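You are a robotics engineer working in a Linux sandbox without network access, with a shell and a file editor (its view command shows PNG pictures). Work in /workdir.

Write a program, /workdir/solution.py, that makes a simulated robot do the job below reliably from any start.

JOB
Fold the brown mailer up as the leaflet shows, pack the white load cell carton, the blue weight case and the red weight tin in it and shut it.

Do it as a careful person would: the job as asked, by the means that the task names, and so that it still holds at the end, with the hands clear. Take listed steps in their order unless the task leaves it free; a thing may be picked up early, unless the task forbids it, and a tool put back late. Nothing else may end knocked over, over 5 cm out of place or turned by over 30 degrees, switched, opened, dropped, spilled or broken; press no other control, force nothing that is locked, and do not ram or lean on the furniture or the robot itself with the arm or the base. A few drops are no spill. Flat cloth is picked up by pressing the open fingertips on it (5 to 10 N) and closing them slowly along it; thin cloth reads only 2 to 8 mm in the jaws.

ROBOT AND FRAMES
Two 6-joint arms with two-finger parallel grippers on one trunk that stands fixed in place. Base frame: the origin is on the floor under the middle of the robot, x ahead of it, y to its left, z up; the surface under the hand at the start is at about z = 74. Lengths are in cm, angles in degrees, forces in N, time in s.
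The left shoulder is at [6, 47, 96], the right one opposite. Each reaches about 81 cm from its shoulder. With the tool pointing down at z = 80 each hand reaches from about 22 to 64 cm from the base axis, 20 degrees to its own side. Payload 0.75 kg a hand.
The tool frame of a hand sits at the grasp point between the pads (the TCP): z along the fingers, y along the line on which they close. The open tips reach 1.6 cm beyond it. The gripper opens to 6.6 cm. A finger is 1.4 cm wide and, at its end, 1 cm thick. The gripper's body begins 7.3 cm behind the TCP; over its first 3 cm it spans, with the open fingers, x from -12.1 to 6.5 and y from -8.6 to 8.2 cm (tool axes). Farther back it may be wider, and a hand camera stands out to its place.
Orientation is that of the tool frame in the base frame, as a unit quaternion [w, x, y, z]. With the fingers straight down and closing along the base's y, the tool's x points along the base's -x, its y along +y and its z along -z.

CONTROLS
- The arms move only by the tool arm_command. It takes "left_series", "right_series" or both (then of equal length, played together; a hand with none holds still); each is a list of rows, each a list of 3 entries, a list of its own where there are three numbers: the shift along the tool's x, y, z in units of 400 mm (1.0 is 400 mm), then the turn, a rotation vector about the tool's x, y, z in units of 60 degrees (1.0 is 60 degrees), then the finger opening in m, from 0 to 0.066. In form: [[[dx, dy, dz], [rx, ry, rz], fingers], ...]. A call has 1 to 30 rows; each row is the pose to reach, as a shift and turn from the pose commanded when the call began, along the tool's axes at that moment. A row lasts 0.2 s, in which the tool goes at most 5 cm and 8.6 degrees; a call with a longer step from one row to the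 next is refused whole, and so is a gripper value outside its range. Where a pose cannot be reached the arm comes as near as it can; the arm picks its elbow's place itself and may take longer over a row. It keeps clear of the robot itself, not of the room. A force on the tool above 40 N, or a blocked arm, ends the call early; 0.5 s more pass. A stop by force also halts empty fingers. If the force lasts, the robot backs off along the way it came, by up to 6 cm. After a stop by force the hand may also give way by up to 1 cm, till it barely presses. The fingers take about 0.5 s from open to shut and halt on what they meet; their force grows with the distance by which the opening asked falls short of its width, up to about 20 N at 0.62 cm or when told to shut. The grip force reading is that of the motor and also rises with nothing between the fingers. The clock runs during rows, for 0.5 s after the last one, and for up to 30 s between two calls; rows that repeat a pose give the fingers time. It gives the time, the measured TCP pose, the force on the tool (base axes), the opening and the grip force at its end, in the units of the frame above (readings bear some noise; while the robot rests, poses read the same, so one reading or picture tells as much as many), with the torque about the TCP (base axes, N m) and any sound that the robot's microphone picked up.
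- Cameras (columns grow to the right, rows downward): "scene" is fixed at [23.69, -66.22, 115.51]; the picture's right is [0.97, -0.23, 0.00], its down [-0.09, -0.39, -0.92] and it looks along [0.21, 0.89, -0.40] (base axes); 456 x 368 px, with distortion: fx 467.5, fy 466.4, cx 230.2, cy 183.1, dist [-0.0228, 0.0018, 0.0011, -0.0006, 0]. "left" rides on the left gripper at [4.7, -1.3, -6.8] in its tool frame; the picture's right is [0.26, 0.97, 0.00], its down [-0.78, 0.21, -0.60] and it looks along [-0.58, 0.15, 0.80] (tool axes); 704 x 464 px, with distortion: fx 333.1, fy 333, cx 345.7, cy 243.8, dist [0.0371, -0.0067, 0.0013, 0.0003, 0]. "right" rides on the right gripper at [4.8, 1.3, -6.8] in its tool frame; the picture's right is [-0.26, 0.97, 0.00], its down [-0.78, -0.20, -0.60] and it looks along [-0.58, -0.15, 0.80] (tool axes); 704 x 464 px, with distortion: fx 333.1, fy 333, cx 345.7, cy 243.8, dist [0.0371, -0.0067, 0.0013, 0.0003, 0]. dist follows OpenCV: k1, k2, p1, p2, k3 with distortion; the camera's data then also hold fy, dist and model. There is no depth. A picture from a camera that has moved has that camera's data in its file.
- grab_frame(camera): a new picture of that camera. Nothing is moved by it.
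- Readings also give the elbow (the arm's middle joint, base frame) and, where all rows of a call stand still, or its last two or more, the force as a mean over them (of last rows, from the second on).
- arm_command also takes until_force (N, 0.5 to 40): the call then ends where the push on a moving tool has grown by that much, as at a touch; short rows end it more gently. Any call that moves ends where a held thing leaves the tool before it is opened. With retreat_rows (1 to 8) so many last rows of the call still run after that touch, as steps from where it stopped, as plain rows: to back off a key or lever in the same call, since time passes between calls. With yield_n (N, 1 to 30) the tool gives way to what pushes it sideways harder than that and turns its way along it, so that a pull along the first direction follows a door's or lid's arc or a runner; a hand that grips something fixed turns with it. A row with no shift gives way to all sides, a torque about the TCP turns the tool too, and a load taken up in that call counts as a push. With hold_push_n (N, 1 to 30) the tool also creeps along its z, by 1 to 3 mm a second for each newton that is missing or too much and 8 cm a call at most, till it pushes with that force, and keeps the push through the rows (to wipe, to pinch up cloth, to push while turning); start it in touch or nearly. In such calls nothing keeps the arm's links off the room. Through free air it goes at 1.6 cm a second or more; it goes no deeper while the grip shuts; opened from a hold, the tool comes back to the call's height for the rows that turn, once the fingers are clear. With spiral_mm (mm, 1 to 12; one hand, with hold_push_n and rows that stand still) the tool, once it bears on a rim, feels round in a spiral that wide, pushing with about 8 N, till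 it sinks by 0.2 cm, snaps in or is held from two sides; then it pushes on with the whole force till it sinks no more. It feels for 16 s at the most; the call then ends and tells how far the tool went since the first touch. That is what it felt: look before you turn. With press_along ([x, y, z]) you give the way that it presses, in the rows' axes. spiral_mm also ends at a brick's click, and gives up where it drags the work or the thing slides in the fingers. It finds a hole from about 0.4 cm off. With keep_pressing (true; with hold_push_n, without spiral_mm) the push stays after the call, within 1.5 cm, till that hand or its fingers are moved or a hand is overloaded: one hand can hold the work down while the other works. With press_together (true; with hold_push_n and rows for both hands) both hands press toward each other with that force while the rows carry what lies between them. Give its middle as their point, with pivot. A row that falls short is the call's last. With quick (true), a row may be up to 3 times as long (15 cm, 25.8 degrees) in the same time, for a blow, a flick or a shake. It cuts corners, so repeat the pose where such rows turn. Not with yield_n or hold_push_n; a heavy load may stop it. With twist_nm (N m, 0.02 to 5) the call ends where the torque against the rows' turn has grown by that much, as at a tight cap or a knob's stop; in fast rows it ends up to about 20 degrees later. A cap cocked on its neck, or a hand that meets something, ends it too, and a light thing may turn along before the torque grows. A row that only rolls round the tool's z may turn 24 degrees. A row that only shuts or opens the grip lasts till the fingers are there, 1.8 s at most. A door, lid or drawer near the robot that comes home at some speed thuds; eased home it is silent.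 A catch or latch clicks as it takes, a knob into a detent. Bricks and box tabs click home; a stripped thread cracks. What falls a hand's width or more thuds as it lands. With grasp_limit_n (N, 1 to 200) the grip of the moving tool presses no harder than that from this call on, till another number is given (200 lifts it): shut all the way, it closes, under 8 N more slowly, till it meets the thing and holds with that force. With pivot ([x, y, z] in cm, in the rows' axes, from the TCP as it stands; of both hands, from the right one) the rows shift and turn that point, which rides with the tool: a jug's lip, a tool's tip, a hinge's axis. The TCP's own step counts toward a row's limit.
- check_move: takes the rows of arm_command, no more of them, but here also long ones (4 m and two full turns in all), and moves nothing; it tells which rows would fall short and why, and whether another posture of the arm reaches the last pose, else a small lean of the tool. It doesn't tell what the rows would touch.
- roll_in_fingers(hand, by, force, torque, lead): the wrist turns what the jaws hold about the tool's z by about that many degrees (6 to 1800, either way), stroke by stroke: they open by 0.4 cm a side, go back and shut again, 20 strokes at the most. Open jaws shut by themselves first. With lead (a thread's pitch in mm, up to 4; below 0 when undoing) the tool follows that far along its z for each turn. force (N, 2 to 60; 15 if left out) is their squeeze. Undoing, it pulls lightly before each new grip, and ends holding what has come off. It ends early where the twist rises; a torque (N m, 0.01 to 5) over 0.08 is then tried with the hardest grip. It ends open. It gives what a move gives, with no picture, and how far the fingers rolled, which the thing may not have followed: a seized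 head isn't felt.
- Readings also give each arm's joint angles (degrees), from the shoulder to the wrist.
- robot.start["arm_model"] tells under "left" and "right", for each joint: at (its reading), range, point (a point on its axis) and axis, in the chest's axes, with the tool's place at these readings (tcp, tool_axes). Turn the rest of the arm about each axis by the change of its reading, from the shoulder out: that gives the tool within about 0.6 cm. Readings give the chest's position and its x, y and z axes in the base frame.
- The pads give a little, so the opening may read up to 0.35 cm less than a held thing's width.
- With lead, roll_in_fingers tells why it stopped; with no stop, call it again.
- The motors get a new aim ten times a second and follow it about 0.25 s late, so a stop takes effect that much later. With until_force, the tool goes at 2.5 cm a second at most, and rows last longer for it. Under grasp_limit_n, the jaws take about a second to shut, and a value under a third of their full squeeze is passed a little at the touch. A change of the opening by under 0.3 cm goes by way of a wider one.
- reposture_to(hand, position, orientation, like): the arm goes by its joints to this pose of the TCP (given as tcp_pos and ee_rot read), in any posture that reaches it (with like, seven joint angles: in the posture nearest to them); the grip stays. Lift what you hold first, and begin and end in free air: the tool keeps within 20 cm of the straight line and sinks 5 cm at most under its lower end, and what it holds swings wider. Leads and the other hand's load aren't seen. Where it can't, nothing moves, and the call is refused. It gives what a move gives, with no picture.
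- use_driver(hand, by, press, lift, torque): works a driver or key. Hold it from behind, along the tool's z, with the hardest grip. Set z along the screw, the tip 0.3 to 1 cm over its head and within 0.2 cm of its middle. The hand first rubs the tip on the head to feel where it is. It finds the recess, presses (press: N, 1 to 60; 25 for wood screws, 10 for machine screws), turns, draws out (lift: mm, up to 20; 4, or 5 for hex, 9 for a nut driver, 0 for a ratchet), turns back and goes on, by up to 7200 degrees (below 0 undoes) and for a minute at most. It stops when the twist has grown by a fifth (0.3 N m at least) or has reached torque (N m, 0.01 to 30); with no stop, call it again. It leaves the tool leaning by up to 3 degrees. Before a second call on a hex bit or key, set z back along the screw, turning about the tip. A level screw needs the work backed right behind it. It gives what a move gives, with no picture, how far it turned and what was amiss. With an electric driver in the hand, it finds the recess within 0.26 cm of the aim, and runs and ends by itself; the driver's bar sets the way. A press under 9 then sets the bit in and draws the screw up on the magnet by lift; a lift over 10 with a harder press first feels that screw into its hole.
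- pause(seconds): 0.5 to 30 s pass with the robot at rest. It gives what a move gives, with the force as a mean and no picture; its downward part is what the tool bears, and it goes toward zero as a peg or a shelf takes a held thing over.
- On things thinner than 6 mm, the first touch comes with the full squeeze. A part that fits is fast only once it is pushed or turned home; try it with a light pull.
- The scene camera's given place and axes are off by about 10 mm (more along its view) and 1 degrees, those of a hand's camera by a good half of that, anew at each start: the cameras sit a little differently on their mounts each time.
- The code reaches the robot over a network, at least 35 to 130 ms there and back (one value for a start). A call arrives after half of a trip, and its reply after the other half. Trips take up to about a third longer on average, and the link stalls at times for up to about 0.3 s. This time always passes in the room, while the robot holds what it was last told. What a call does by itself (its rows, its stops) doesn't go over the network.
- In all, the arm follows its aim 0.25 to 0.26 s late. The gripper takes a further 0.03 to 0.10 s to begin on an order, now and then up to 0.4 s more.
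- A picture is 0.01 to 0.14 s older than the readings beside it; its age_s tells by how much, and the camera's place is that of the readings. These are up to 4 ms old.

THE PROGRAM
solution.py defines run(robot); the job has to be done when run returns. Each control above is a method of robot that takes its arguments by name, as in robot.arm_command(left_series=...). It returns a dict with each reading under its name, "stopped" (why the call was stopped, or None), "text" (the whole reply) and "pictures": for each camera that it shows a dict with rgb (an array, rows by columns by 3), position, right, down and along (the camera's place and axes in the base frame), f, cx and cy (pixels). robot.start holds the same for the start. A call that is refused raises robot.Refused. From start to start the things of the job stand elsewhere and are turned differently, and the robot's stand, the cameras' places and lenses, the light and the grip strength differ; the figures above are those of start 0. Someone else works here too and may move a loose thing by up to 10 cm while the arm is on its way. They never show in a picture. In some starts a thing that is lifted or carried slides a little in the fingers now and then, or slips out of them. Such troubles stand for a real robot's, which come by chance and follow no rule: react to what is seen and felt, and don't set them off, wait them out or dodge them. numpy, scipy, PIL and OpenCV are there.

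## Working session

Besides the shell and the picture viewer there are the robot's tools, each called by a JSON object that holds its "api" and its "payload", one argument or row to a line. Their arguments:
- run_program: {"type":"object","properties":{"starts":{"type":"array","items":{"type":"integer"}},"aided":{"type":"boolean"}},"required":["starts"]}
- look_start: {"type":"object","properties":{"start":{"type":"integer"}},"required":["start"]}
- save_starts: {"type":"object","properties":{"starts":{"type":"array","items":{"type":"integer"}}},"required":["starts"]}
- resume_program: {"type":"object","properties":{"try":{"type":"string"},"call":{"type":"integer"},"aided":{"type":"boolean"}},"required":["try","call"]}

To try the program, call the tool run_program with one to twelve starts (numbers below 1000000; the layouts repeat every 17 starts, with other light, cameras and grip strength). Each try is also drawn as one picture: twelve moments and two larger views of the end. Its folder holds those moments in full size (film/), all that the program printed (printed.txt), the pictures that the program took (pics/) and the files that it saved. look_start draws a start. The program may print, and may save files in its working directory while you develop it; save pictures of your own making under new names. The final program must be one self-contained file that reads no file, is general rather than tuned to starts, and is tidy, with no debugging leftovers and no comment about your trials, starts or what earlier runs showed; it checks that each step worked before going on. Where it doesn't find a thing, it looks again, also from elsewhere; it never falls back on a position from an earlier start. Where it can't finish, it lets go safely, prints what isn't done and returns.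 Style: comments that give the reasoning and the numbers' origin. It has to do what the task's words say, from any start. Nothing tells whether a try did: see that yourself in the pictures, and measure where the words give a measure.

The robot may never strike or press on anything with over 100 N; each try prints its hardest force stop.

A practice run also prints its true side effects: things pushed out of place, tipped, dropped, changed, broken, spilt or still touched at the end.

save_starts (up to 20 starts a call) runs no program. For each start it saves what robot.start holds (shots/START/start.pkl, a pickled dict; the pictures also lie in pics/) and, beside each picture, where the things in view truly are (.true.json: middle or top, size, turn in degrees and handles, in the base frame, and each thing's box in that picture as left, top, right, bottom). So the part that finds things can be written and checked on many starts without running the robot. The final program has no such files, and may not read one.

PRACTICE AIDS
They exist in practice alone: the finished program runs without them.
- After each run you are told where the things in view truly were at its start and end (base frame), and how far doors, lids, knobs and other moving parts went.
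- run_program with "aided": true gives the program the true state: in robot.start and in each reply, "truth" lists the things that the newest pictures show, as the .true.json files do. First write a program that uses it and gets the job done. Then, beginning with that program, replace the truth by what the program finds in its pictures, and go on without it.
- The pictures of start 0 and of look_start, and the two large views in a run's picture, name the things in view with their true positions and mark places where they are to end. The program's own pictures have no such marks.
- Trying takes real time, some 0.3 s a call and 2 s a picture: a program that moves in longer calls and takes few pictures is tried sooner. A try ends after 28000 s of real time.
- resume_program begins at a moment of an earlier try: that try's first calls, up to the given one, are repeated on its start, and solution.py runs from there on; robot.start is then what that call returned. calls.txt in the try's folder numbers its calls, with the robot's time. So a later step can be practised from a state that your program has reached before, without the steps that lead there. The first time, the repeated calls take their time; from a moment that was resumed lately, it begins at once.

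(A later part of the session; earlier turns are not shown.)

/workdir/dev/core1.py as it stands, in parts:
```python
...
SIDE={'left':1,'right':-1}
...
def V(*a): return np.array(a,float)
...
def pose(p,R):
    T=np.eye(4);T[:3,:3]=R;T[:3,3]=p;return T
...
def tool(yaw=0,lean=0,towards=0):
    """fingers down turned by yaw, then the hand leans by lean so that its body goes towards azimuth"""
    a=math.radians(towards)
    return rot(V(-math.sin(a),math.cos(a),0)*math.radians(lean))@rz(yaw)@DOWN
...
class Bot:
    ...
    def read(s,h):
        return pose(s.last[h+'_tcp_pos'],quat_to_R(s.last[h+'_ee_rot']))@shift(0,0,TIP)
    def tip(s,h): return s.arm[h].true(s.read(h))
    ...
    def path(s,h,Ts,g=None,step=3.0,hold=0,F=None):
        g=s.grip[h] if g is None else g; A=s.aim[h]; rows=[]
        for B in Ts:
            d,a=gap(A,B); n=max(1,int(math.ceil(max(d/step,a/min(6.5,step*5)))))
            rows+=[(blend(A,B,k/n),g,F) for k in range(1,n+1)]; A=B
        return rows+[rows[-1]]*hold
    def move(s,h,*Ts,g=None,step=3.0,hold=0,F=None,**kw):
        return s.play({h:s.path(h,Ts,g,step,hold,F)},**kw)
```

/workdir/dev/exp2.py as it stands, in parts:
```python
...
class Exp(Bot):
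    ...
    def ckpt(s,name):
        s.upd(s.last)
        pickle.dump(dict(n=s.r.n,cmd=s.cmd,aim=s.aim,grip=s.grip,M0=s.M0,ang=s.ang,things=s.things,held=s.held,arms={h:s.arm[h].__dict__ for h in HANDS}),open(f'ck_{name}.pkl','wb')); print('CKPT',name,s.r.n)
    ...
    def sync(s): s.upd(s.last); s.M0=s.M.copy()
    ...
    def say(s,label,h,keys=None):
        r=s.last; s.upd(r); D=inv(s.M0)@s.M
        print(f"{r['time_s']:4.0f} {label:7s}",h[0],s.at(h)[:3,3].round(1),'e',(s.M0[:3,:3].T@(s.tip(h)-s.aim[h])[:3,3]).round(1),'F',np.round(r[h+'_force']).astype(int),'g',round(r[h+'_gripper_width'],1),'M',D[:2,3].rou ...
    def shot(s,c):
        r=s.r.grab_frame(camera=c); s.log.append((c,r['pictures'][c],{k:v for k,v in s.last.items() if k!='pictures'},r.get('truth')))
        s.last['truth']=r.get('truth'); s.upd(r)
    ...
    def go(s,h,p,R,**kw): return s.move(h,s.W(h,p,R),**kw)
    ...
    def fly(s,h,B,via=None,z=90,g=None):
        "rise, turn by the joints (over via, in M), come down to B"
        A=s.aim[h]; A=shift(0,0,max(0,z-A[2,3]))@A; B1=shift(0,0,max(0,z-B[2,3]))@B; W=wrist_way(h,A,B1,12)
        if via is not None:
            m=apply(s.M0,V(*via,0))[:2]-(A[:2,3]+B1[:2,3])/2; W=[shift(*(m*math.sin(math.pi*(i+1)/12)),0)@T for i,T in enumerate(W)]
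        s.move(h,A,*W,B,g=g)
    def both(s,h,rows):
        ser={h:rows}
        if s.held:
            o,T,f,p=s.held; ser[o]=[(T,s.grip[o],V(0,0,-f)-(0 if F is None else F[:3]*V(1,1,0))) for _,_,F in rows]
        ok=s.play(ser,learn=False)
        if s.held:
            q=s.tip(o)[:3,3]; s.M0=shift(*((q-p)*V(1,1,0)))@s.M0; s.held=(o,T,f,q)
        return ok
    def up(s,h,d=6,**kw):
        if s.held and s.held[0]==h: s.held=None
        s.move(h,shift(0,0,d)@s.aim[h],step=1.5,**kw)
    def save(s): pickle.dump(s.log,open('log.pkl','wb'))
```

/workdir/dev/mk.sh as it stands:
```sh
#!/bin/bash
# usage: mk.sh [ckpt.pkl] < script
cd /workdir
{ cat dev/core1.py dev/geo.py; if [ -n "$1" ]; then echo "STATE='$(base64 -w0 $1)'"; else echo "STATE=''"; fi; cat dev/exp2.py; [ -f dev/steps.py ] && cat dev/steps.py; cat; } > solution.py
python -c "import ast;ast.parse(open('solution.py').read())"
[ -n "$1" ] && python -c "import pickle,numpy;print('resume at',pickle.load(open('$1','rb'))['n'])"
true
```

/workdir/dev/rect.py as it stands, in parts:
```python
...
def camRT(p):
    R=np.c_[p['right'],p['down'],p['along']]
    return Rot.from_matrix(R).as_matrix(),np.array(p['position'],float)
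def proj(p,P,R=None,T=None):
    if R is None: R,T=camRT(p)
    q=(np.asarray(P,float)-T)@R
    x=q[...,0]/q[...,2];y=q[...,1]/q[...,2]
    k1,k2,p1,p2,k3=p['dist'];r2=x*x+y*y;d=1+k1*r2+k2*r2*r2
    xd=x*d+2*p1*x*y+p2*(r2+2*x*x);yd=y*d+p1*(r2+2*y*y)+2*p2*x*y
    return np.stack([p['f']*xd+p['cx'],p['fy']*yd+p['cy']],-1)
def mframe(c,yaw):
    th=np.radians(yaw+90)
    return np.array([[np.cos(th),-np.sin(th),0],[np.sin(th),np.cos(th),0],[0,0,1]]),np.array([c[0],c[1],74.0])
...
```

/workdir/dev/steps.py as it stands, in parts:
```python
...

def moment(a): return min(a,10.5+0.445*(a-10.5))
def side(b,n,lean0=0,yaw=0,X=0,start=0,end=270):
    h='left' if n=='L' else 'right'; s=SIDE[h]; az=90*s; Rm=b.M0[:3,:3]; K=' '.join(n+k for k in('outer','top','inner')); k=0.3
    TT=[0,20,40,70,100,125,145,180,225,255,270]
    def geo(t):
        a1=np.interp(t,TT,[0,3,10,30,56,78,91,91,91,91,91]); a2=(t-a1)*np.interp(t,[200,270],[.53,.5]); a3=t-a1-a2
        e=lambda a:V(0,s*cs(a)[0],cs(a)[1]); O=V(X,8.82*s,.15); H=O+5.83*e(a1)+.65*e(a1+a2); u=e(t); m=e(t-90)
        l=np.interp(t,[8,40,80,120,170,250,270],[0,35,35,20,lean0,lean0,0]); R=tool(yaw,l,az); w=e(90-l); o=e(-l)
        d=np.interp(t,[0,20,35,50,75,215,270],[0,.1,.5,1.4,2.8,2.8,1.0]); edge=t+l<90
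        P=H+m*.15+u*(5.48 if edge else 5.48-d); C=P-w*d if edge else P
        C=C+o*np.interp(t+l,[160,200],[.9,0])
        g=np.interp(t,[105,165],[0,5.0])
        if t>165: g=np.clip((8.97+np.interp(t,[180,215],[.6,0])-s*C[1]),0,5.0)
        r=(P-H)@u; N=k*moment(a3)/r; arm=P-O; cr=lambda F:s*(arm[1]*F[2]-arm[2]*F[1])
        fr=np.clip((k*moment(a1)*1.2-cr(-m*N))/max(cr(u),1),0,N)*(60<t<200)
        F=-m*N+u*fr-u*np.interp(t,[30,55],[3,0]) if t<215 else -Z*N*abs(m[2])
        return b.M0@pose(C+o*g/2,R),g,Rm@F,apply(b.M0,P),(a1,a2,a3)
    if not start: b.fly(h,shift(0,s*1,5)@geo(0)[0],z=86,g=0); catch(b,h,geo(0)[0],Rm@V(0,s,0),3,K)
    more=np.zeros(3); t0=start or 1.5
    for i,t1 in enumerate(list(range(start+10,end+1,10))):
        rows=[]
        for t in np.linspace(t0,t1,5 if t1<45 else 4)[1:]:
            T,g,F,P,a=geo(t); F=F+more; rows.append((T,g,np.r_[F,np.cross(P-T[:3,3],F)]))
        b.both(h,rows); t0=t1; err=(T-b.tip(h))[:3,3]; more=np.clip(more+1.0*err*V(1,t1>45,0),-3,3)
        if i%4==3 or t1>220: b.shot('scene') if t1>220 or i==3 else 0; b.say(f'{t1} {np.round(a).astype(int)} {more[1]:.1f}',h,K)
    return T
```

View /workdir/pics/m.png

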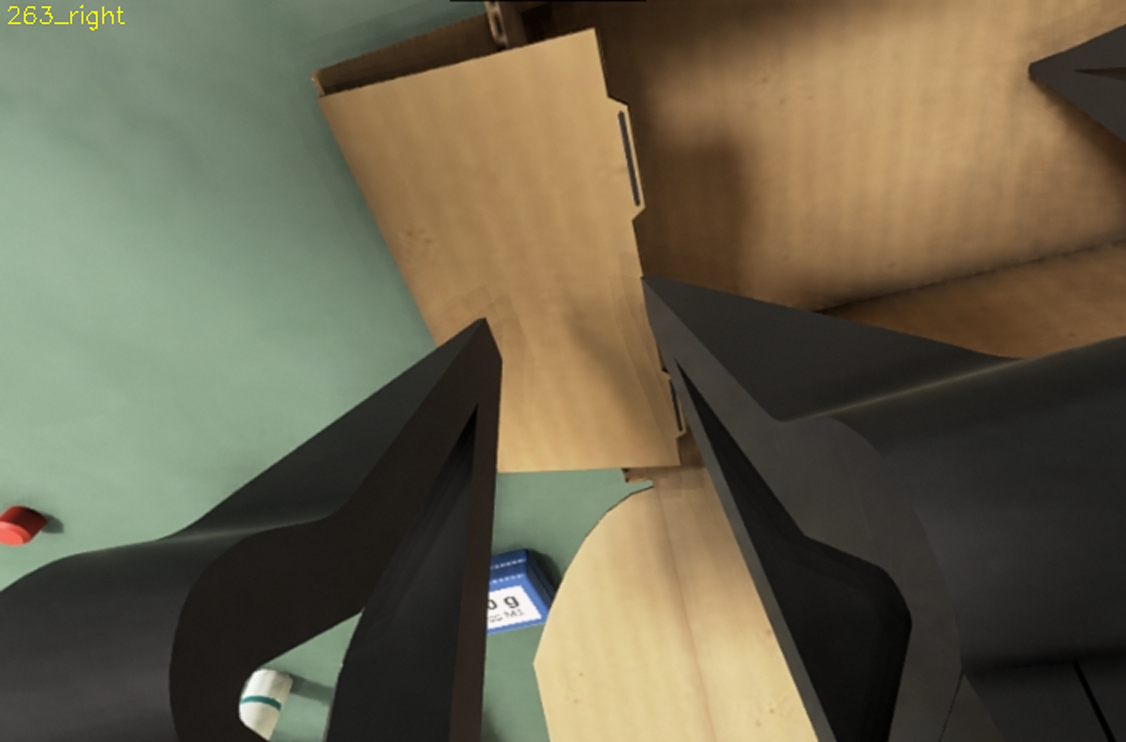

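```bash
cd /workdir; cat > /tmp/a.py <<'E'
import sys,json,glob; sys.path.insert(0,'dev')
from rect import *
from PIL import Image
best=[]
for f in sorted(glob.glob('runs/004_start4/pics/*_left.json')+glob.glob('runs/004_start4/pics/*_right.json')):
    p=json.load(open(f)); 
    if 'position' not in p: print(p.keys()); break
    R,T=camRT(p); Rm,c=mframe([34.8,8.3],-77)
    for sy in(1,-1):
        P=c+Rm@np.array([0,8.3*sy,.3]); uv=proj(p,P); 
        if 80<uv[0]<620 and 60<uv[1]<230 and (P-T)@R[:,2]>0: best.append((np.linalg.norm(P-T),f,sy,uv))
best.sort(key=lambda t:t[0])
for x in best[:6]: print(x)
ims=[]
for d,f,sy,uv in best[:4]:
    im=Image.open(f.replace('.json','.png')); u,v=map(int,uv); ims.append(im.crop((u-110,v-80,u+110,v+80)).resize((660,480),Image.LANCZOS))
W=Image.new('RGB',(1320,960))
for i,m in enumerate(ims): W.paste(m,(660*(i%2),480*(i//2)))
W.save('pics/m.png')
E
python /tmp/a.py
```

```text
(np.float64(15.745241677304657), 'runs/004_start4/pics/027_left.json', -1, array([177.10052156, 100.31303876]))
(np.float64(16.061302086300408), 'runs/004_start4/pics/017_left.json', -1, array([332.7371292 , 137.72891158]))
(np.float64(16.499455298357415), 'runs/004_start4/pics/117_right.json', -1, array([196.74109118, 174.78195686]))
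(np.float64(17.109334663726532), 'runs/004_start4/pics/114_right.json', 1, array([322.48279711, 102.36602071]))
(np.float64(18.57118574778065), 'runs/004_start4/pics/022_left.json', -1, array([151.73178744, 173.73580751]))
(np.float64(19.410242343374495), 'runs/004_start4/pics/093_right.json', -1, array([301.6325972 , 119.27658782]))
```

View /workdir/pics/m.png

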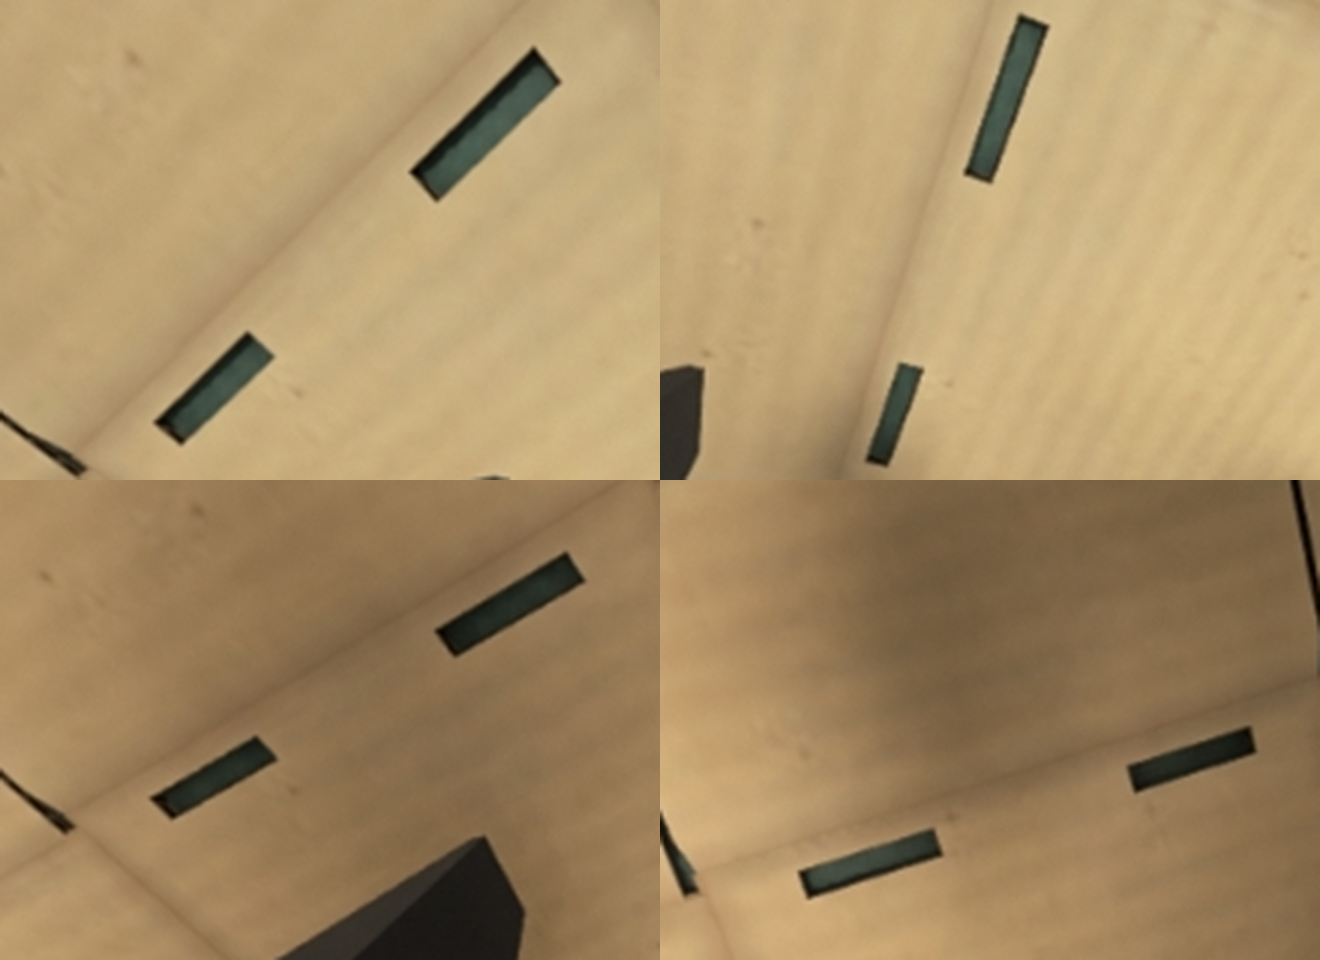

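```bash
cd /workdir
dev/mk.sh runs/033_start4/ck_r210.pkl <<'E'
def tab(b,n):
    a=np.cumsum([b.ang[n+k] for k in('outer','top','inner')]); L=V(5.83,.65,5.92)
    return 'tab Y %.2f z %.2f'%(8.82+L@np.cos(np.radians(a)),.15+L@np.sin(np.radians(a)))
def run(robot):
    b=Exp(robot); h,o='right','left'; K='Router Rtop Rinner'
    T=side(b,'R',lean0=6,start=210,end=250)
    R=tool(0,0,0)
    for g,z in ((2.0,1.2),(1.6,.9),(1.3,.8),(1.0,.8),(.7,.8),(1.0,.8),(1.3,.8),(1.6,.8),(2.5,.8)):
        T=b.M0@pose([0,-(8.97-g/2 if g>1 else 8.5),z],R); b.both(h,[(T,g,V(0,0,-5))]*5); b.shot('scene'); b.say(f'{g} {b.last[h+"_gripper_force"]} '+tab(b,'R'),h,K)
    b.move(h,b.aim[h],g=3,hold=3); b.up(h,8); b.shot('scene'); b.say('free',h); b.shot('right'); b.ckpt('sideR')
E
```

```text
resume at 196
```

{"api": "resume_program", "payload": {
  "try": "runs/033_start4",
  "call": 196,
  "aided": true
}}

```text
start 4: the program ran to its end; ended at 481 s after 29 calls; force stops 0; side effects: order box is still touched; order box left front ear is still touched; picture: runs/034_start4/film.png
truly, at the start (base frame, cm): brown mailer middle [34.8, 8.3, 74.1], turned -77.0 degrees; white load cell carton middle [52.6, -9.3, 74.8], turned 161.0 degrees; brown mailer inside top [35.2, 8.4, 74.3], turned -77.0 degrees; blue weight case middle [61.7, -8.8, 74.8], turned 97.0 degrees; red weight tin middle [54.4, -17.0, 74.8], turned -71.0 degrees; brown mailer left back ear middle [40.5, 20.9, 74.1], turned to 0.0 degrees (shut 90.0, open 0.0); brown mailer left outer wall middle [32.1, 19.8, 74.1], turned to -0.0 degrees (shut 90.0, open 0.0); brown mailer left wall top middle [31.4, 22.9, 74.1], turned to 0.0 degrees (shut 90.0, open 0.0); brown mailer back wall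 middle [43.1, 10.3, 74.1], turned to -0.0 degrees (shut 90.0, open 0.0); brown mailer left inner wall middle [30.6, 26.0, 74.1], turned to 0.0 degrees (shut 90.0, open 0.0); brown mailer left lid wing middle [49.1, 21.8, 74.1], turned to 0.0 degrees (shut 90.0, open 0.0); blue spacer middle [36.5, -29.0, 74.6], turned -86.0 degrees; brown mailer left front ear middle [24.1, 17.1, 74.1], turned to -0.0 degrees (shut 90.0, open 0.0); thumb nut middle [44.0, -29.0, 74.7], turned 0.0 degrees; brown mailer lid middle [51.3, 12.2, 74.1], turned to -0.0 degrees (shut 90.0, open 0.0); brown mailer right inner wall middle [38.9, -9.4, 74.1], turned to 0.0 degrees (shut 90.0, open 0.0)
truly, at the end (base frame, cm): brown mailer middle [42.7, 7.9, 74.1], turned -87.0 degrees; white load cell carton middle [53.2, -9.3, 74.8], turned 160.0 degrees; brown mailer inside top [43.1, 7.9, 74.3], turned -87.0 degrees; blue weight case middle [61.7, -8.8, 74.8], turned 97.0 degrees; red weight tin middle [54.4, -17.0, 74.8], turned -71.0 degrees; brown mailer right wall top middle [43.2, -0.7, 80.1], turned to 73.6 degrees (shut 90.0, open 0.0); brown mailer left front ear middle [38.5, 17.0, 77.2], turned to 69.8 degrees (shut 90.0, open 0.0); brown mailer left back ear middle [45.7, 16.7, 77.2], turned to 85.2 degrees (shut 90.0, open 0.0); brown mailer left outer wall middle [42.0, 19.6, 74.2], turned to 0.4 degrees (shut 90.0, open 0.0); brown mailer right inner wall middle [43.1, -0.3, 77.3], turned to 105.4 degrees (shut 90.0, open 0.0); brown mailer right outer wall middle [43.2, -1.0, 77.1], turned to 89.7 degrees (shut 90.0, open 0.0); brown mailer front wall middle [36.7, 7.5, 77.0], turned to 83.0 degrees (shut 90.0, open 0.0); brown mailer right front ear middle [39.7, -0.9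, 77.2], turned to 89.5 degrees (shut 90.0, open 0.0); brown mailer right back ear middle [46.7, -0.4, 77.2], turned to 89.5 degrees (shut 90.0, open 0.0); brown mailer back wall middle [48.7, 8.2, 77.0], turned to 83.1 degrees (shut 90.0, open 0.0); brown mailer left wall top middle [41.8, 22.8, 74.2], turned to -0.0 degrees (shut 90.0, open 0.0)
truly, parts that move: brown mailer left back ear turns from 90 (shut) to 0 (open) degrees: 0 at the start, 0 to 85.4 on the way, 85.2 at the end; brown mailer left outer wall turns from 90 (shut) to 0 (open) degrees: -0 at the start, -0 to 0.7 on the way, 0.4 at the end; brown mailer left wall top turns from 90 (shut) to 0 (open) degrees: 0 at the start, 0 to 0 on the way, -0 at the end; brown mailer back wall turns from 90 (shut) to 0 (open) degrees: -0 at the start, -0 to 83.3 on the way, 83.1 at the end; brown mailer left inner wall turns from 90 (shut) to 0 (open) degrees: 0 at the start, 0 to 0 on the way, -0 at the end; brown mailer left lid wing turns from 90 (shut) to 0 (open) degrees: 0 at the start, 0 to 7.6 on the way, 7.6 at the end; brown mailer left front ear turns from 90 (shut) to 0 (open) degrees: -0 at the start, -0 to 71.7 on the way, 69.8 at the end; brown mailer lid turns from 90 (shut) to 0 (open) degrees: -0 at the start, -47.6 to -0 on the way, -47.6 at the end
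 457 230 [91 72 67] 0.1 r [-0.1 -7.5  3.3] e [-0.1 -0.1 -0.4] F [-4 -3  4] g 3.3 M [0.1 0.1] 1 0 Rinner=60 Router=88 Rtop=84
 459 240 [91 76 73] 0.0 r [-0.2 -7.5  2.3] e [-0.2  0.1 -0.7] F [3 4 3] g 2.8 M [0.1 0.1] 1 0 Rinner=70 Router=88 Rtop=84
 461 250 [91 81 78] -0.1 r [-0.2 -7.6  1.9] e [-0.2  0.2 -0.5] F [0 1 1] g 2.4 M [0.1 0.1] 1 0 Rinner=77 Router=89 Rtop=84
   !! ['stopped in row 5 (right hand): the held thing left the tool; the commanded pose is now the measured one']
 463 2.0 2.1 tab Y 7.18 z 0.33 r [-0.3 -8.   0.6] e [0. 0. 0.] F [11 14  0] g 2.1 M [0.2 0.1] 1 0 Rinner=94 Router=89 Rtop=76
   !! ['stopped in row 3 (right hand): the held thing left the tool; the commanded pose is now the measured one']
 464 1.6 0.0 tab Y 7.81 z 0.31 r [-0.1 -8.4  0.9] e [0. 0. 0.] F [-7 -8  1] g 1.6 M [ 0.1 -0. ] 1 0 Rinner=106 Router=90 Rtop=70
 466 1.3 2.0 tab Y 7.78 z 0.31 r [-0.1 -8.3  0.8] e [-0.1  0.1  0. ] F [-4 -4  2] g 1.4 M [ 0.1 -0. ] 1 0 Rinner=106 Router=90 Rtop=70
   !! ['stopped in row 4 (right hand): the held thing left the tool; the commanded pose is now the measured one']
 468 1.0 1.1 tab Y 8.22 z 0.24 r [-0.1 -8.4  0.5] e [0. 0. 0.] F [2 3 1] g 0.9 M [ 0.2 -0. ] 1 0 Rinner=107 Router=90 Rtop=74
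 469 0.7 18.1 tab Y 8.22 z 0.24 r [-0.1 -8.4  0.5] e [-0.1  0.1 -0.3] F [10 10 -2] g 0.9 M [ 0.2 -0. ] 1 0 Rinner=107 Router=90 Rtop=73
 472 1.0 0.9 tab Y 8.16 z 0.25 r [-0.1 -8.4  0.5] e [-0.1  0.1 -0.3] F [-2 -2  0] g 1.0 M [ 0.2 -0. ] 1 0 Rinner=106 Router=90 Rtop=74
 473 1.3 0.1 tab Y 8.10 z 0.25 r [-0.1 -8.5  0.3] e [-0.1 -0.2 -0.5] F [ -8 -10   2] g 1.3 M [ 0.2 -0. ] 1 0 Rinner=106 Router=90 Rtop=74
 475 1.6 0.1 tab Y 8.10 z 0.25 r [-0.1 -8.4  0.3] e [-0.1 -0.3 -0.5] F [ -8 -11   1] g 1.6 M [ 0.2 -0. ] 1 0 Rinner=106 Router=90 Rtop=74
 477 2.5 0.1 tab Y 8.10 z 0.25 r [ 0.  -8.3  0.4] e [ 0.  -0.6 -0.4] F [ -8 -10   2] g 2.5 M [ 0.2 -0.1] 1 0 Rinner=106 Router=90 Rtop=74
 480 free    r [-0.3 -7.7  8.7] e [-0.3  0.  -0.1] F [ 1  0 -3] g 3.0 M [0.2 0. ] 1 0 Lbear=85 back=83 Lwing~8 Lfear=70 lid~-48 Rinner=105 front=83 Router=90 Rfear=90 Rbear=90 Rtop=74
CKPT sideR 225
```

```bash
cd /workdir; dev/mk.sh runs/034_start4/ck_sideR.pkl <<'E'
def run(robot):
    b=Exp(robot); h,o='right','left'; K='Router Rtop Rinner front back'; b.sync()
    print([k for k in b.last if not k.startswith(('left','right'))]); print([t for t in b.last['truth'] if 'right wall top' in t['name'] or 'right inner' in t['name']])
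    R=tool(0,8,-90)
    b.go(h,(0,-8.3,8),R,g=0,hold=2); b.go(h,(0,-8.3,6.6),R,step=.5,hold=1)
    for f in (4,10,16,22):
        b.go(h,(0,-8.3,6.1),R,F=V(0,0,-f),hold=4,learn=False); b.shot('scene'); b.say(f'{f}',h,K)
    b.up(h,6); b.shot('scene'); b.say('free',h,K)
    b.up(o,12); b.go(o,(0,14,18),tool(90,22,92)); b.go(h,(0,-4,10),tool(-90,25,-90)); b.shot('right'); b.go(h,(-3,-2,10),tool(0,10,-90)); b.shot('right')
    b.go(h,(0,-20,18),tool(0,10,-90)); b.go(o,(0,-1,8),tool(-90,25,90)); b.shot('left');b.go(o,(0,1,7),tool(-90,25,90)); b.shot('left')
E
```

```text
resume at 225
```

{"api": "resume_program", "payload": {
  "try": "runs/034_start4",
  "call": 225,
  "aided": true
}}

```text
start 4: the program ran to its end; ended at 513 s after 23 calls; force stops 0; side effects: none; picture: runs/035_start4/film.png
truly, at the start (base frame, cm): brown mailer middle [34.8, 8.3, 74.1], turned -77.0 degrees; white load cell carton middle [52.6, -9.3, 74.8], turned 161.0 degrees; brown mailer inside top [35.2, 8.4, 74.3], turned -77.0 degrees; blue weight case middle [61.7, -8.8, 74.8], turned 97.0 degrees; red weight tin middle [54.4, -17.0, 74.8], turned -71.0 degrees; brown mailer left back ear middle [40.5, 20.9, 74.1], turned to 0.0 degrees (shut 90.0, open 0.0); brown mailer left outer wall middle [32.1, 19.8, 74.1], turned to -0.0 degrees (shut 90.0, open 0.0); brown mailer left wall top middle [31.4, 22.9, 74.1], turned to 0.0 degrees (shut 90.0, open 0.0); brown mailer back wall middle [43.1, 10.3, 74.1], turned to -0.0 degrees (shut 90.0, open 0.0); brown mailer left inner wall middle [30.6, 26.0, 74.1], turned to 0.0 degrees (shut 90.0, open 0.0); brown mailer left lid wing middle [49.1, 21.8, 74.1], turned to 0.0 degrees (shut 90.0, open 0.0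); blue spacer middle [36.5, -29.0, 74.6], turned -86.0 degrees; brown mailer left front ear middle [24.1, 17.1, 74.1], turned to -0.0 degrees (shut 90.0, open 0.0); thumb nut middle [44.0, -29.0, 74.7], turned 0.0 degrees; brown mailer lid middle [51.3, 12.2, 74.1], turned to -0.0 degrees (shut 90.0, open 0.0); brown mailer right inner wall middle [38.9, -9.4, 74.1], turned to 0.0 degrees (shut 90.0, open 0.0)
truly, at the end (base frame, cm): brown mailer middle [42.6, 7.9, 74.1], turned -86.0 degrees; white load cell carton middle [53.2, -9.3, 74.8], turned 160.0 degrees; brown mailer inside top [43.0, 7.9, 74.3], turned -86.0 degrees; blue weight case middle [61.7, -8.8, 74.8], turned 97.0 degrees; red weight tin middle [54.4, -17.0, 74.8], turned -71.0 degrees; brown mailer front wall middle [36.7, 7.5, 77.0], turned to 83.5 degrees (shut 90.0, open 0.0); brown mailer back wall middle [48.6, 8.3, 77.0], turned to 83.5 degrees (shut 90.0, open 0.0); brown mailer left back ear middle [45.6, 16.8, 77.2], turned to 85.2 degrees (shut 90.0, open 0.0); brown mailer left front ear middle [38.5, 16.9, 77.2], turned to 73.0 degrees (shut 90.0, open 0.0); brown mailer right wall top middle [43.1, -0.6, 80.0], turned to 82.5 degrees (shut 90.0, open 0.0); brown mailer lid middle [53.3, 8.6, 83.2], turned to -47.4 degrees (shut 90.0, open 0.0); brown mailer right inner wall middle [43.1, -0.2, 77.2], turned to 96.7 degrees (shut 90.0, open 0.0); brown mailer right outer wall middle [43.2, -0.9, 77.1], turned to 89.5 degrees (shut 90.0, open 0.0); brown mailer right front ear middle [39.7, -0.8, 77.2], turned to 89.4 degrees (shut 90.0, open 0.0); brown mailer right back ear middle [46.6, -0.4, 77.2], turned to 89.4 degrees (shut 90.0, open 0.0); brown mailer left outer wall middle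 [41.9, 19.6, 74.2], turned to 0.4 degrees (shut 90.0, open 0.0)
truly, parts that move: brown mailer left back ear turns from 90 (shut) to 0 (open) degrees: 0 at the start, 0 to 85.3 on the way, 85.2 at the end; brown mailer left outer wall turns from 90 (shut) to 0 (open) degrees: -0 at the start, -0 to 0.6 on the way, 0.4 at the end; brown mailer left wall top turns from 90 (shut) to 0 (open) degrees: 0 at the start, 0 to 0 on the way, -0 at the end; brown mailer back wall turns from 90 (shut) to 0 (open) degrees: -0 at the start, -0 to 83.5 on the way, 83.5 at the end; brown mailer left inner wall turns from 90 (shut) to 0 (open) degrees: 0 at the start, 0 to 0 on the way, -0 at the end; brown mailer left lid wing turns from 90 (shut) to 0 (open) degrees: 0 at the start, 0 to 7.7 on the way, 7.7 at the end; brown mailer left front ear turns from 90 (shut) to 0 (open) degrees: -0 at the start, -0 to 73 on the way, 73 at the end; brown mailer lid turns from 90 (shut) to 0 (open) degrees: -0 at the start, -47.4 to -0 on the way, -47.4 at the end
['stopped', 'text', 'time_s', 'chest position', 'chest axes', 'taken', 'truth', 'pictures', 'arm_model']
[{'name': 'brown mailer right wall top', 'centre': [43.2, -0.7, 80.1], 'moves': 'turns', 'axis': [-1.0, -0.06, 0.0], 'pivot': [43.2, -1.0, 79.9], 'now': 73.6, 'shut_open': [90.0, 0.0]}, {'name': 'brown mailer right inner wall', 'centre': [43.1, -0.3, 77.3], 'handles': [[43.1, -0.2, 75.2]], 'moves': 'turns', 'axis': [-1.0, -0.06, 0.0], 'pivot': [43.1, -0.3, 80.1], 'now': 105.4, 'shut_open': [90.0, 0.0]}]
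 485 4       r [-0.1 -8.4  6.2] e [-0.1 -0.1  0.1] F [-6 -7  9] g 0.0 M [0. 0.] 0 0 back=83 Rinner=100 front=83 Router=90 Rtop=79
   !! ['heard: click, click']
 487 10      r [-0.1 -8.3  6.2] e [-0.1 -0.   0.1] F [-7 -6 16] g 0.0 M [0. 0.] 0 0 back=83 Rinner=99 front=83 Router=90 Rtop=80
 489 16      r [-0.1 -8.3  6.2] e [-0.1 -0.   0.1] F [-1  0 24] g 0.0 M [0. 0.] 0 0 back=83 Rinner=99 front=83 Router=90 Rtop=80
 491 22      r [-0.1 -8.4  6.2] e [-0.1 -0.1  0.1] F [-4 -2 30] g 0.0 M [0. 0.] 0 0 back=84 Rinner=97 front=84 Router=90 Rtop=82
 492 free    r [-0.1 -8.4 11.5] e [-0.1 -0.1 -0.6] F [ 1  3 -4] g 0.0 M [0. 0.] 0 0 back=84 Rinner=97 front=84 Router=90 Rtop=82
   margin right (-3, -2, 10) [54.31 70.01 11.3   7.27 92.8  49.97] 60.74370010749059
```

```bash
cd /workdir
cat >> dev/steps.py <<'E'

def latch(b,n,lean0=0):
    h='left' if n=='L' else 'right'; s=SIDE[h]; K=' '.join(n+k for k in('outer','top','inner')); R=tool(0,0,0)
    for g,z in ((2.0,1.3),(1.5,1.0),(1.0,.9),(.7,.9),(1.1,.9),(2.4,1.2)):
        T=b.M0@pose([0,s*(8.97-g/2 if 1<g<2.2 else 8.5),z],R)
        for _ in range(2):
            if b.both(h,[(T,g,V(0,0,-3))]*4): break
        b.say(f'{g} {b.last[h+"_gripper_force"]}',h,K)
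    b.up(h,7); R=tool(0,lean0,90*s)
    b.go(h,(0,8.4*s,8),R,g=0,hold=2); b.go(h,(0,8.4*s,6.6),R,step=.5,hold=1)
    for f in (10,18): b.go(h,(0,8.4*s,6.1),R,F=V(0,0,-f),hold=4,learn=False); b.say(f'{f}',h,K)
    b.up(h,3)
def pinch(b,h,f=8):
    s=SIDE[h]; R=tool(0,0,0); b.go(h,(0,8.5*s,8.5),R,g=3,hold=1); b.go(h,(0,8.5*s,2.5),R,step=1.2,hold=1); b.go(h,(0,8.5*s,2.5),R,g=0,hold=3)
    b.held=(h,b.aim[h],f,b.tip(h)[:3,3]); b.say('pinch',h,'')
E
dev/mk.sh runs/034_start4/ck_sideR.pkl <<'E'
def run(robot):
    b=Exp(robot); h,o='right','left'; K='Router Rtop Rinner front back'; b.sync(); R=tool(0,8,-90)
    b.go(h,(0,-8.3,8),R,g=0,hold=2); b.go(h,(0,-8.3,6.6),R,step=.5,hold=1)
    for f in (10,18): b.go(h,(0,-8.3,6.1),R,F=V(0,0,-f),hold=4,learn=False)
    b.up(h,3); b.up(o,10); b.fly(o,b.W(o,(0,20,12),tool(0))); b.shot('scene'); b.sync()
    pinch(b,h); b.sync(); b.ckpt('pinchR')
    side(b,'L',end=250); latch(b,'L'); b.shot('scene'); b.say('free',o); b.ckpt('sideL')
E
```

```text
resume at 225
```

{"api": "resume_program", "payload": {
  "try": "runs/034_start4",
  "call": 225,
  "aided": true
}}

```text
start 4: the program ran to its end; ended at 567 s after 59 calls; force stops 0; side effects: order box right side is still touched; order box right inner is still touched; picture: runs/036_start4/film.png
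truly, at the start (base frame, cm): brown mailer middle [34.8, 8.3, 74.1], turned -77.0 degrees; white load cell carton middle [52.6, -9.3, 74.8], turned 161.0 degrees; brown mailer inside top [35.2, 8.4, 74.3], turned -77.0 degrees; blue weight case middle [61.7, -8.8, 74.8], turned 97.0 degrees; red weight tin middle [54.4, -17.0, 74.8], turned -71.0 degrees; brown mailer left back ear middle [40.5, 20.9, 74.1], turned to 0.0 degrees (shut 90.0, open 0.0); brown mailer left outer wall middle [32.1, 19.8, 74.1], turned to -0.0 degrees (shut 90.0, open 0.0); brown mailer left wall top middle [31.4, 22.9, 74.1], turned to 0.0 degrees (shut 90.0, open 0.0); brown mailer back wall middle [43.1, 10.3, 74.1], turned to -0.0 degrees (shut 90.0, open 0.0); brown mailer left inner wall middle [30.6, 26.0, 74.1], turned to 0.0 degrees (shut 90.0, open 0.0); brown mailer left lid wing middle [49.1, 21.8, 74.1], turned to 0.0 degrees (shut 90.0, open 0.0); blue spacer middle [36.5, -29.0, 74.6], turned -86.0 degrees; brown mailer left front ear middle [24.1, 17.1, 74.1], turned to -0.0 degrees (shut 90.0, open 0.0); thumb nut middle [44.0, -29.0, 74.7], turned 0.0 degrees; brown mailer lid middle [51.3, 12.2, 74.1], turned to -0.0 degrees (shut 90.0, open 0.0); brown mailer right inner wall middle [38.9, -9.4, 74.1], turned to 0.0 degrees (shut 90.0, open 0.0)
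truly, at the end (base frame, cm): brown mailer middle [42.3, 7.9, 74.1], turned -84.0 degrees; white load cell carton middle [53.2, -9.3, 74.8], turned 160.0 degrees; brown mailer inside top [42.7, 7.9, 74.3], turned -84.0 degrees; blue weight case middle [61.7, -8.8, 74.8], turned 97.0 degrees; red weight tin middle [54.4, -17.0, 74.8], turned -71.0 degrees; brown mailer right inner wall middle [43.2, -0.2, 77.2], turned to 99.9 degrees (shut 90.0, open 0.0); brown mailer right outer wall middle [43.3, -0.9, 77.1], turned to 89.9 degrees (shut 90.0, open 0.0); brown mailer right wall top middle [43.3, -0.5, 80.0], turned to 80.5 degrees (shut 90.0, open 0.0); brown mailer right front ear middle [40.2, -0.9, 76.9], turned to 89.6 degrees (shut 90.0, open 0.0); brown mailer left back ear middle [44.9, 17.0, 77.2], turned to 82.7 degrees (shut 90.0, open 0.0); brown mailer left front ear middle [38.2, 16.7, 76.9], turned to 73.1 degrees (shut 90.0, open 0.0); brown mailer front wall middle [36.8, 7.3, 77.0], turned to 91.3 degrees (shut 90.0, open 0.0); brown mailer back wall middle [48.3, 8.5, 77.0], turned to 83.5 degrees (shut 90.0, open 0.0); brown mailer left outer wall middle [41.1, 19.6, 74.2], turned to 0.0 degrees (shut 90.0, open 0.0); brown mailer left wall top middle [40.7, 22.7, 74.4], turned to 34.8 degrees (shut 90.0, open 0.0); brown mailer left inner wall middle [40.5, 25.2, 76.3], turned to 3.3 degrees (shut 90.0, open 0.0)
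truly, parts that move: brown mailer left back ear turns from 90 (shut) to 0 (open) degrees: 0 at the start, 0 to 85.4 on the way, 82.7 at the end; brown mailer left outer wall turns from 90 (shut) to 0 (open) degrees: -0 at the start, -0.2 to 9.2 on the way, 0 at the end; brown mailer left wall top turns from 90 (shut) to 0 (open) degrees: 0 at the start, -0.1 to 71.2 on the way, 34.8 at the end; brown mailer back wall turns from 90 (shut) to 0 (open) degrees: -0 at the start, -0 to 83.5 on the way, 83.5 at the end; brown mailer left inner wall turns from 90 (shut) to 0 (open) degrees: 0 at the start, 0 to 16.4 on the way, 3.3 at the end; brown mailer left lid wing turns from 90 (shut) to 0 (open) degrees: 0 at the start, 0 to 7.7 on the way, 7.7 at the end; brown mailer left front ear turns from 90 (shut) to 0 (open) degrees: -0 at the start, -0 to 82 on the way, 73.1 at the end; brown mailer lid turns from 90 (shut) to 0 (open) degrees: -0 at the start, -47.4 to -0 on the way, -47.4 at the end
   !! ['heard: click, click']
 501 pinch   r [-0.2 -8.5  2.3] e [-0.2 -0.  -0.2] F [ -8 -10   3] g 0.9 M [-0.  -0.1] 0 0 
CKPT pinchR 236
   catch z0 -0.02 z -0.01 [-0.67  0.47]
 513 caught  l [-0.3 21.2  0. ] e [-0.3 -0.4 -0.1] F [-2  3 -5] g 0.0 M [ 0.2 -0.2] 1 0 Louter=0 Ltop=-0 Linner=-0
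 519 40 [10 16 14] 0.0 l [-0.  19.5  3.9] e [-0.  -0.2  0.2] F [-1  4  6] g 0.0 M [ 0.1 -0. ] 0 0 Louter=-0 Ltop=31 Linner=16
 524 80 [39 22 19] 0.4 l [-0.1 14.8  7. ] e [-0.1 -0.2  0.6] F [ 1  2 -4] g 0.0 M [0.1 0. ] 0 0 Louter=9 Ltop=68 Linner=15
 530 120 [74 25 22] 0.7 l [-0.1 10.7  8.3] e [-0.1  0.1  0. ] F [-4  1  2] g 1.3 M [0.1 0.1] 0 0 Louter=-0 Ltop=35 Linner=3
 535 160 [91 37 32] 0.1 l [-0.   9.2  7.2] e [-0.   0.2 -0.2] F [-5  4  1] g 4.6 M [0.2 0.1] 0 0 Louter=-0 Ltop=35 Linner=3
 541 200 [91 58 51] -1.3 l [0.4 8.2 5.3] e [ 0.4  0.8 -0.3] F [-5  4  2] g 3.5 M [0.2 0.1] 0 0 Louter=-0 Ltop=35 Linner=3
 545 230 [91 72 67] -2.0 l [0.4 7.2 4.3] e [ 0.4 -0.2  0.5] F [5 0 8] g 3.0 M [-0.  0.] 1 0 Louter=0 Ltop=35 Linner~3
 547 240 [91 76 73] -2.0 l [0.3 7.4 3.5] e [ 0.2 -0.1  0.3] F [2 1 5] g 2.7 M [-0.1  0.1] 2 0 Louter=0 Ltop=35 Linner~3
 549 250 [91 81 78] -1.8 l [-0.2  7.5  2.8] e [-0.1 -0.2  0.2] F [3 0 4] g 2.3 M [-0.3 -0. ] 2 0 Louter=0 Ltop=35 Linner=3
 550 2.0 0.1 l [-0.2  8.3  1.1] e [-0.2  0.3 -0.2] F [ 1 -1  4] g 2.0 M [-0.3  0. ] 2 0 Louter=0 Ltop=35 Linner=3
 552 1.5 0.1 l [-0.1  8.7  0.7] e [-0.1  0.5 -0.3] F [ 3 -2  2] g 1.6 M [-0.3  0. ] 2 0 Louter=0 Ltop=35 Linner=3
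 553 1.0 0.0 l [-0.1  8.9  0.7] e [-0.1  0.4 -0.2] F [ 6 -5 -1] g 1.0 M [-0.3  0. ] 2 0 Louter=0 Ltop=35 Linner=3
 555 0.7 0.1 l [-0.   9.   0.7] e [-0.   0.5 -0.2] F [ 4 -2 -3] g 0.7 M [-0.3  0. ] 2 0 Louter=0 Ltop=35 Linner=3
 556 1.1 0.2 l [-0.   9.   0.7] e [-0.   0.6 -0.2] F [-2  2  0] g 1.1 M [-0.3  0. ] 2 0 Louter=0 Ltop=35 Linner=3
 558 2.4 0.2 l [-0.1  9.   0.9] e [-0.1  0.5 -0.3] F [ 5 -4 -4] g 2.4 M [-0.3  0. ] 2 0 Louter=0 Ltop=35 Linner=3
 564 10      l [-0.4  8.9  5. ] e [-0.4  0.5 -1.1] F [1 0 3] g 0.0 M [-0.3  0. ] 2 0 Louter=0 Ltop=35 Linner=3
 565 18      l [-0.7  9.1  4.4] e [-0.7  0.7 -1.7] F [2 0 7] g 0.0 M [-0.3  0. ] 2 0 Louter=0 Ltop=35 Linner=3
 566 free    l [0.  8.4 9. ] e [ 0.   0.  -0.1] F [ 1 -1 -4] g 0.0 M [-0.3  0. ] 2 0 Lbear=83 Ltop=35 back=84 Linner~3 Lwing~8 Lfear=73 lid~-47 Rinner=100 front=91 Router=90 Rfear=90 Rbear=90 Rtop=80
CKPT sideL 284
```

```bash
cd /workdir
python - <<'E'
s=open('dev/steps.py').read()
s=s.replace("def moment(a): return min(a,10.5+0.445*(a-10.5))","def moment(a): return 25*min(1,a/12)*(1+a/300)")
s=s.replace("TT=[0,20,40,70,100,125,145,180,225,255,270]","TT=[0,50,141,270]")
s=s.replace("[0,3,10,30,56,78,91,91,91,91,91]","[0,0,91,91]")
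s=s.replace("l=np.interp(t,[8,40,80,120,170,250,270],[0,35,35,20,lean0,lean0,0])","l=np.interp(t,[8,35,70,120,170,250,270],[0,40,40,20,lean0,lean0,0])")
s=s.replace("[0,20,35,50,75,215,270],[0,.1,.5,1.4,2.8,2.8,1.0])","[0,20,30,50,215,270],[0,.1,.3,2.8,2.8,1.0])")
s=s.replace("-u*np.interp(t,[30,55],[3,0]) if t<215","-u*np.interp(t,[35,55],[3,0]) if t<215")
s=s.replace("for t in np.linspace(t0,t1,5 if t1<45 else 4)[1:]:","for t in np.linspace(t0,t1,6 if t1<55 else 4)[1:]:")
s=s.replace("if i%4==3 or t1>220: b.shot('scene') if t1>220 or i==3 else 0; b.say(","if t1 in(30,50,70,100,140,180,220,250): b.shot('scene') if i==2 else 0; b.say(")
s=s.replace("V(1,t1>45,0)","V(1,t1>55,0)")
open('dev/steps.py','w').write(s)
E
dev/mk.sh runs/036_start4/ck_pinchR.pkl <<'E'
def run(robot):
    b=Exp(robot); h,o='right','left'
    side(b,'L',end=250); latch(b,'L'); b.shot('scene'); b.say('free',o); b.ckpt('sideL')
E
```

```text
resume at 236
```

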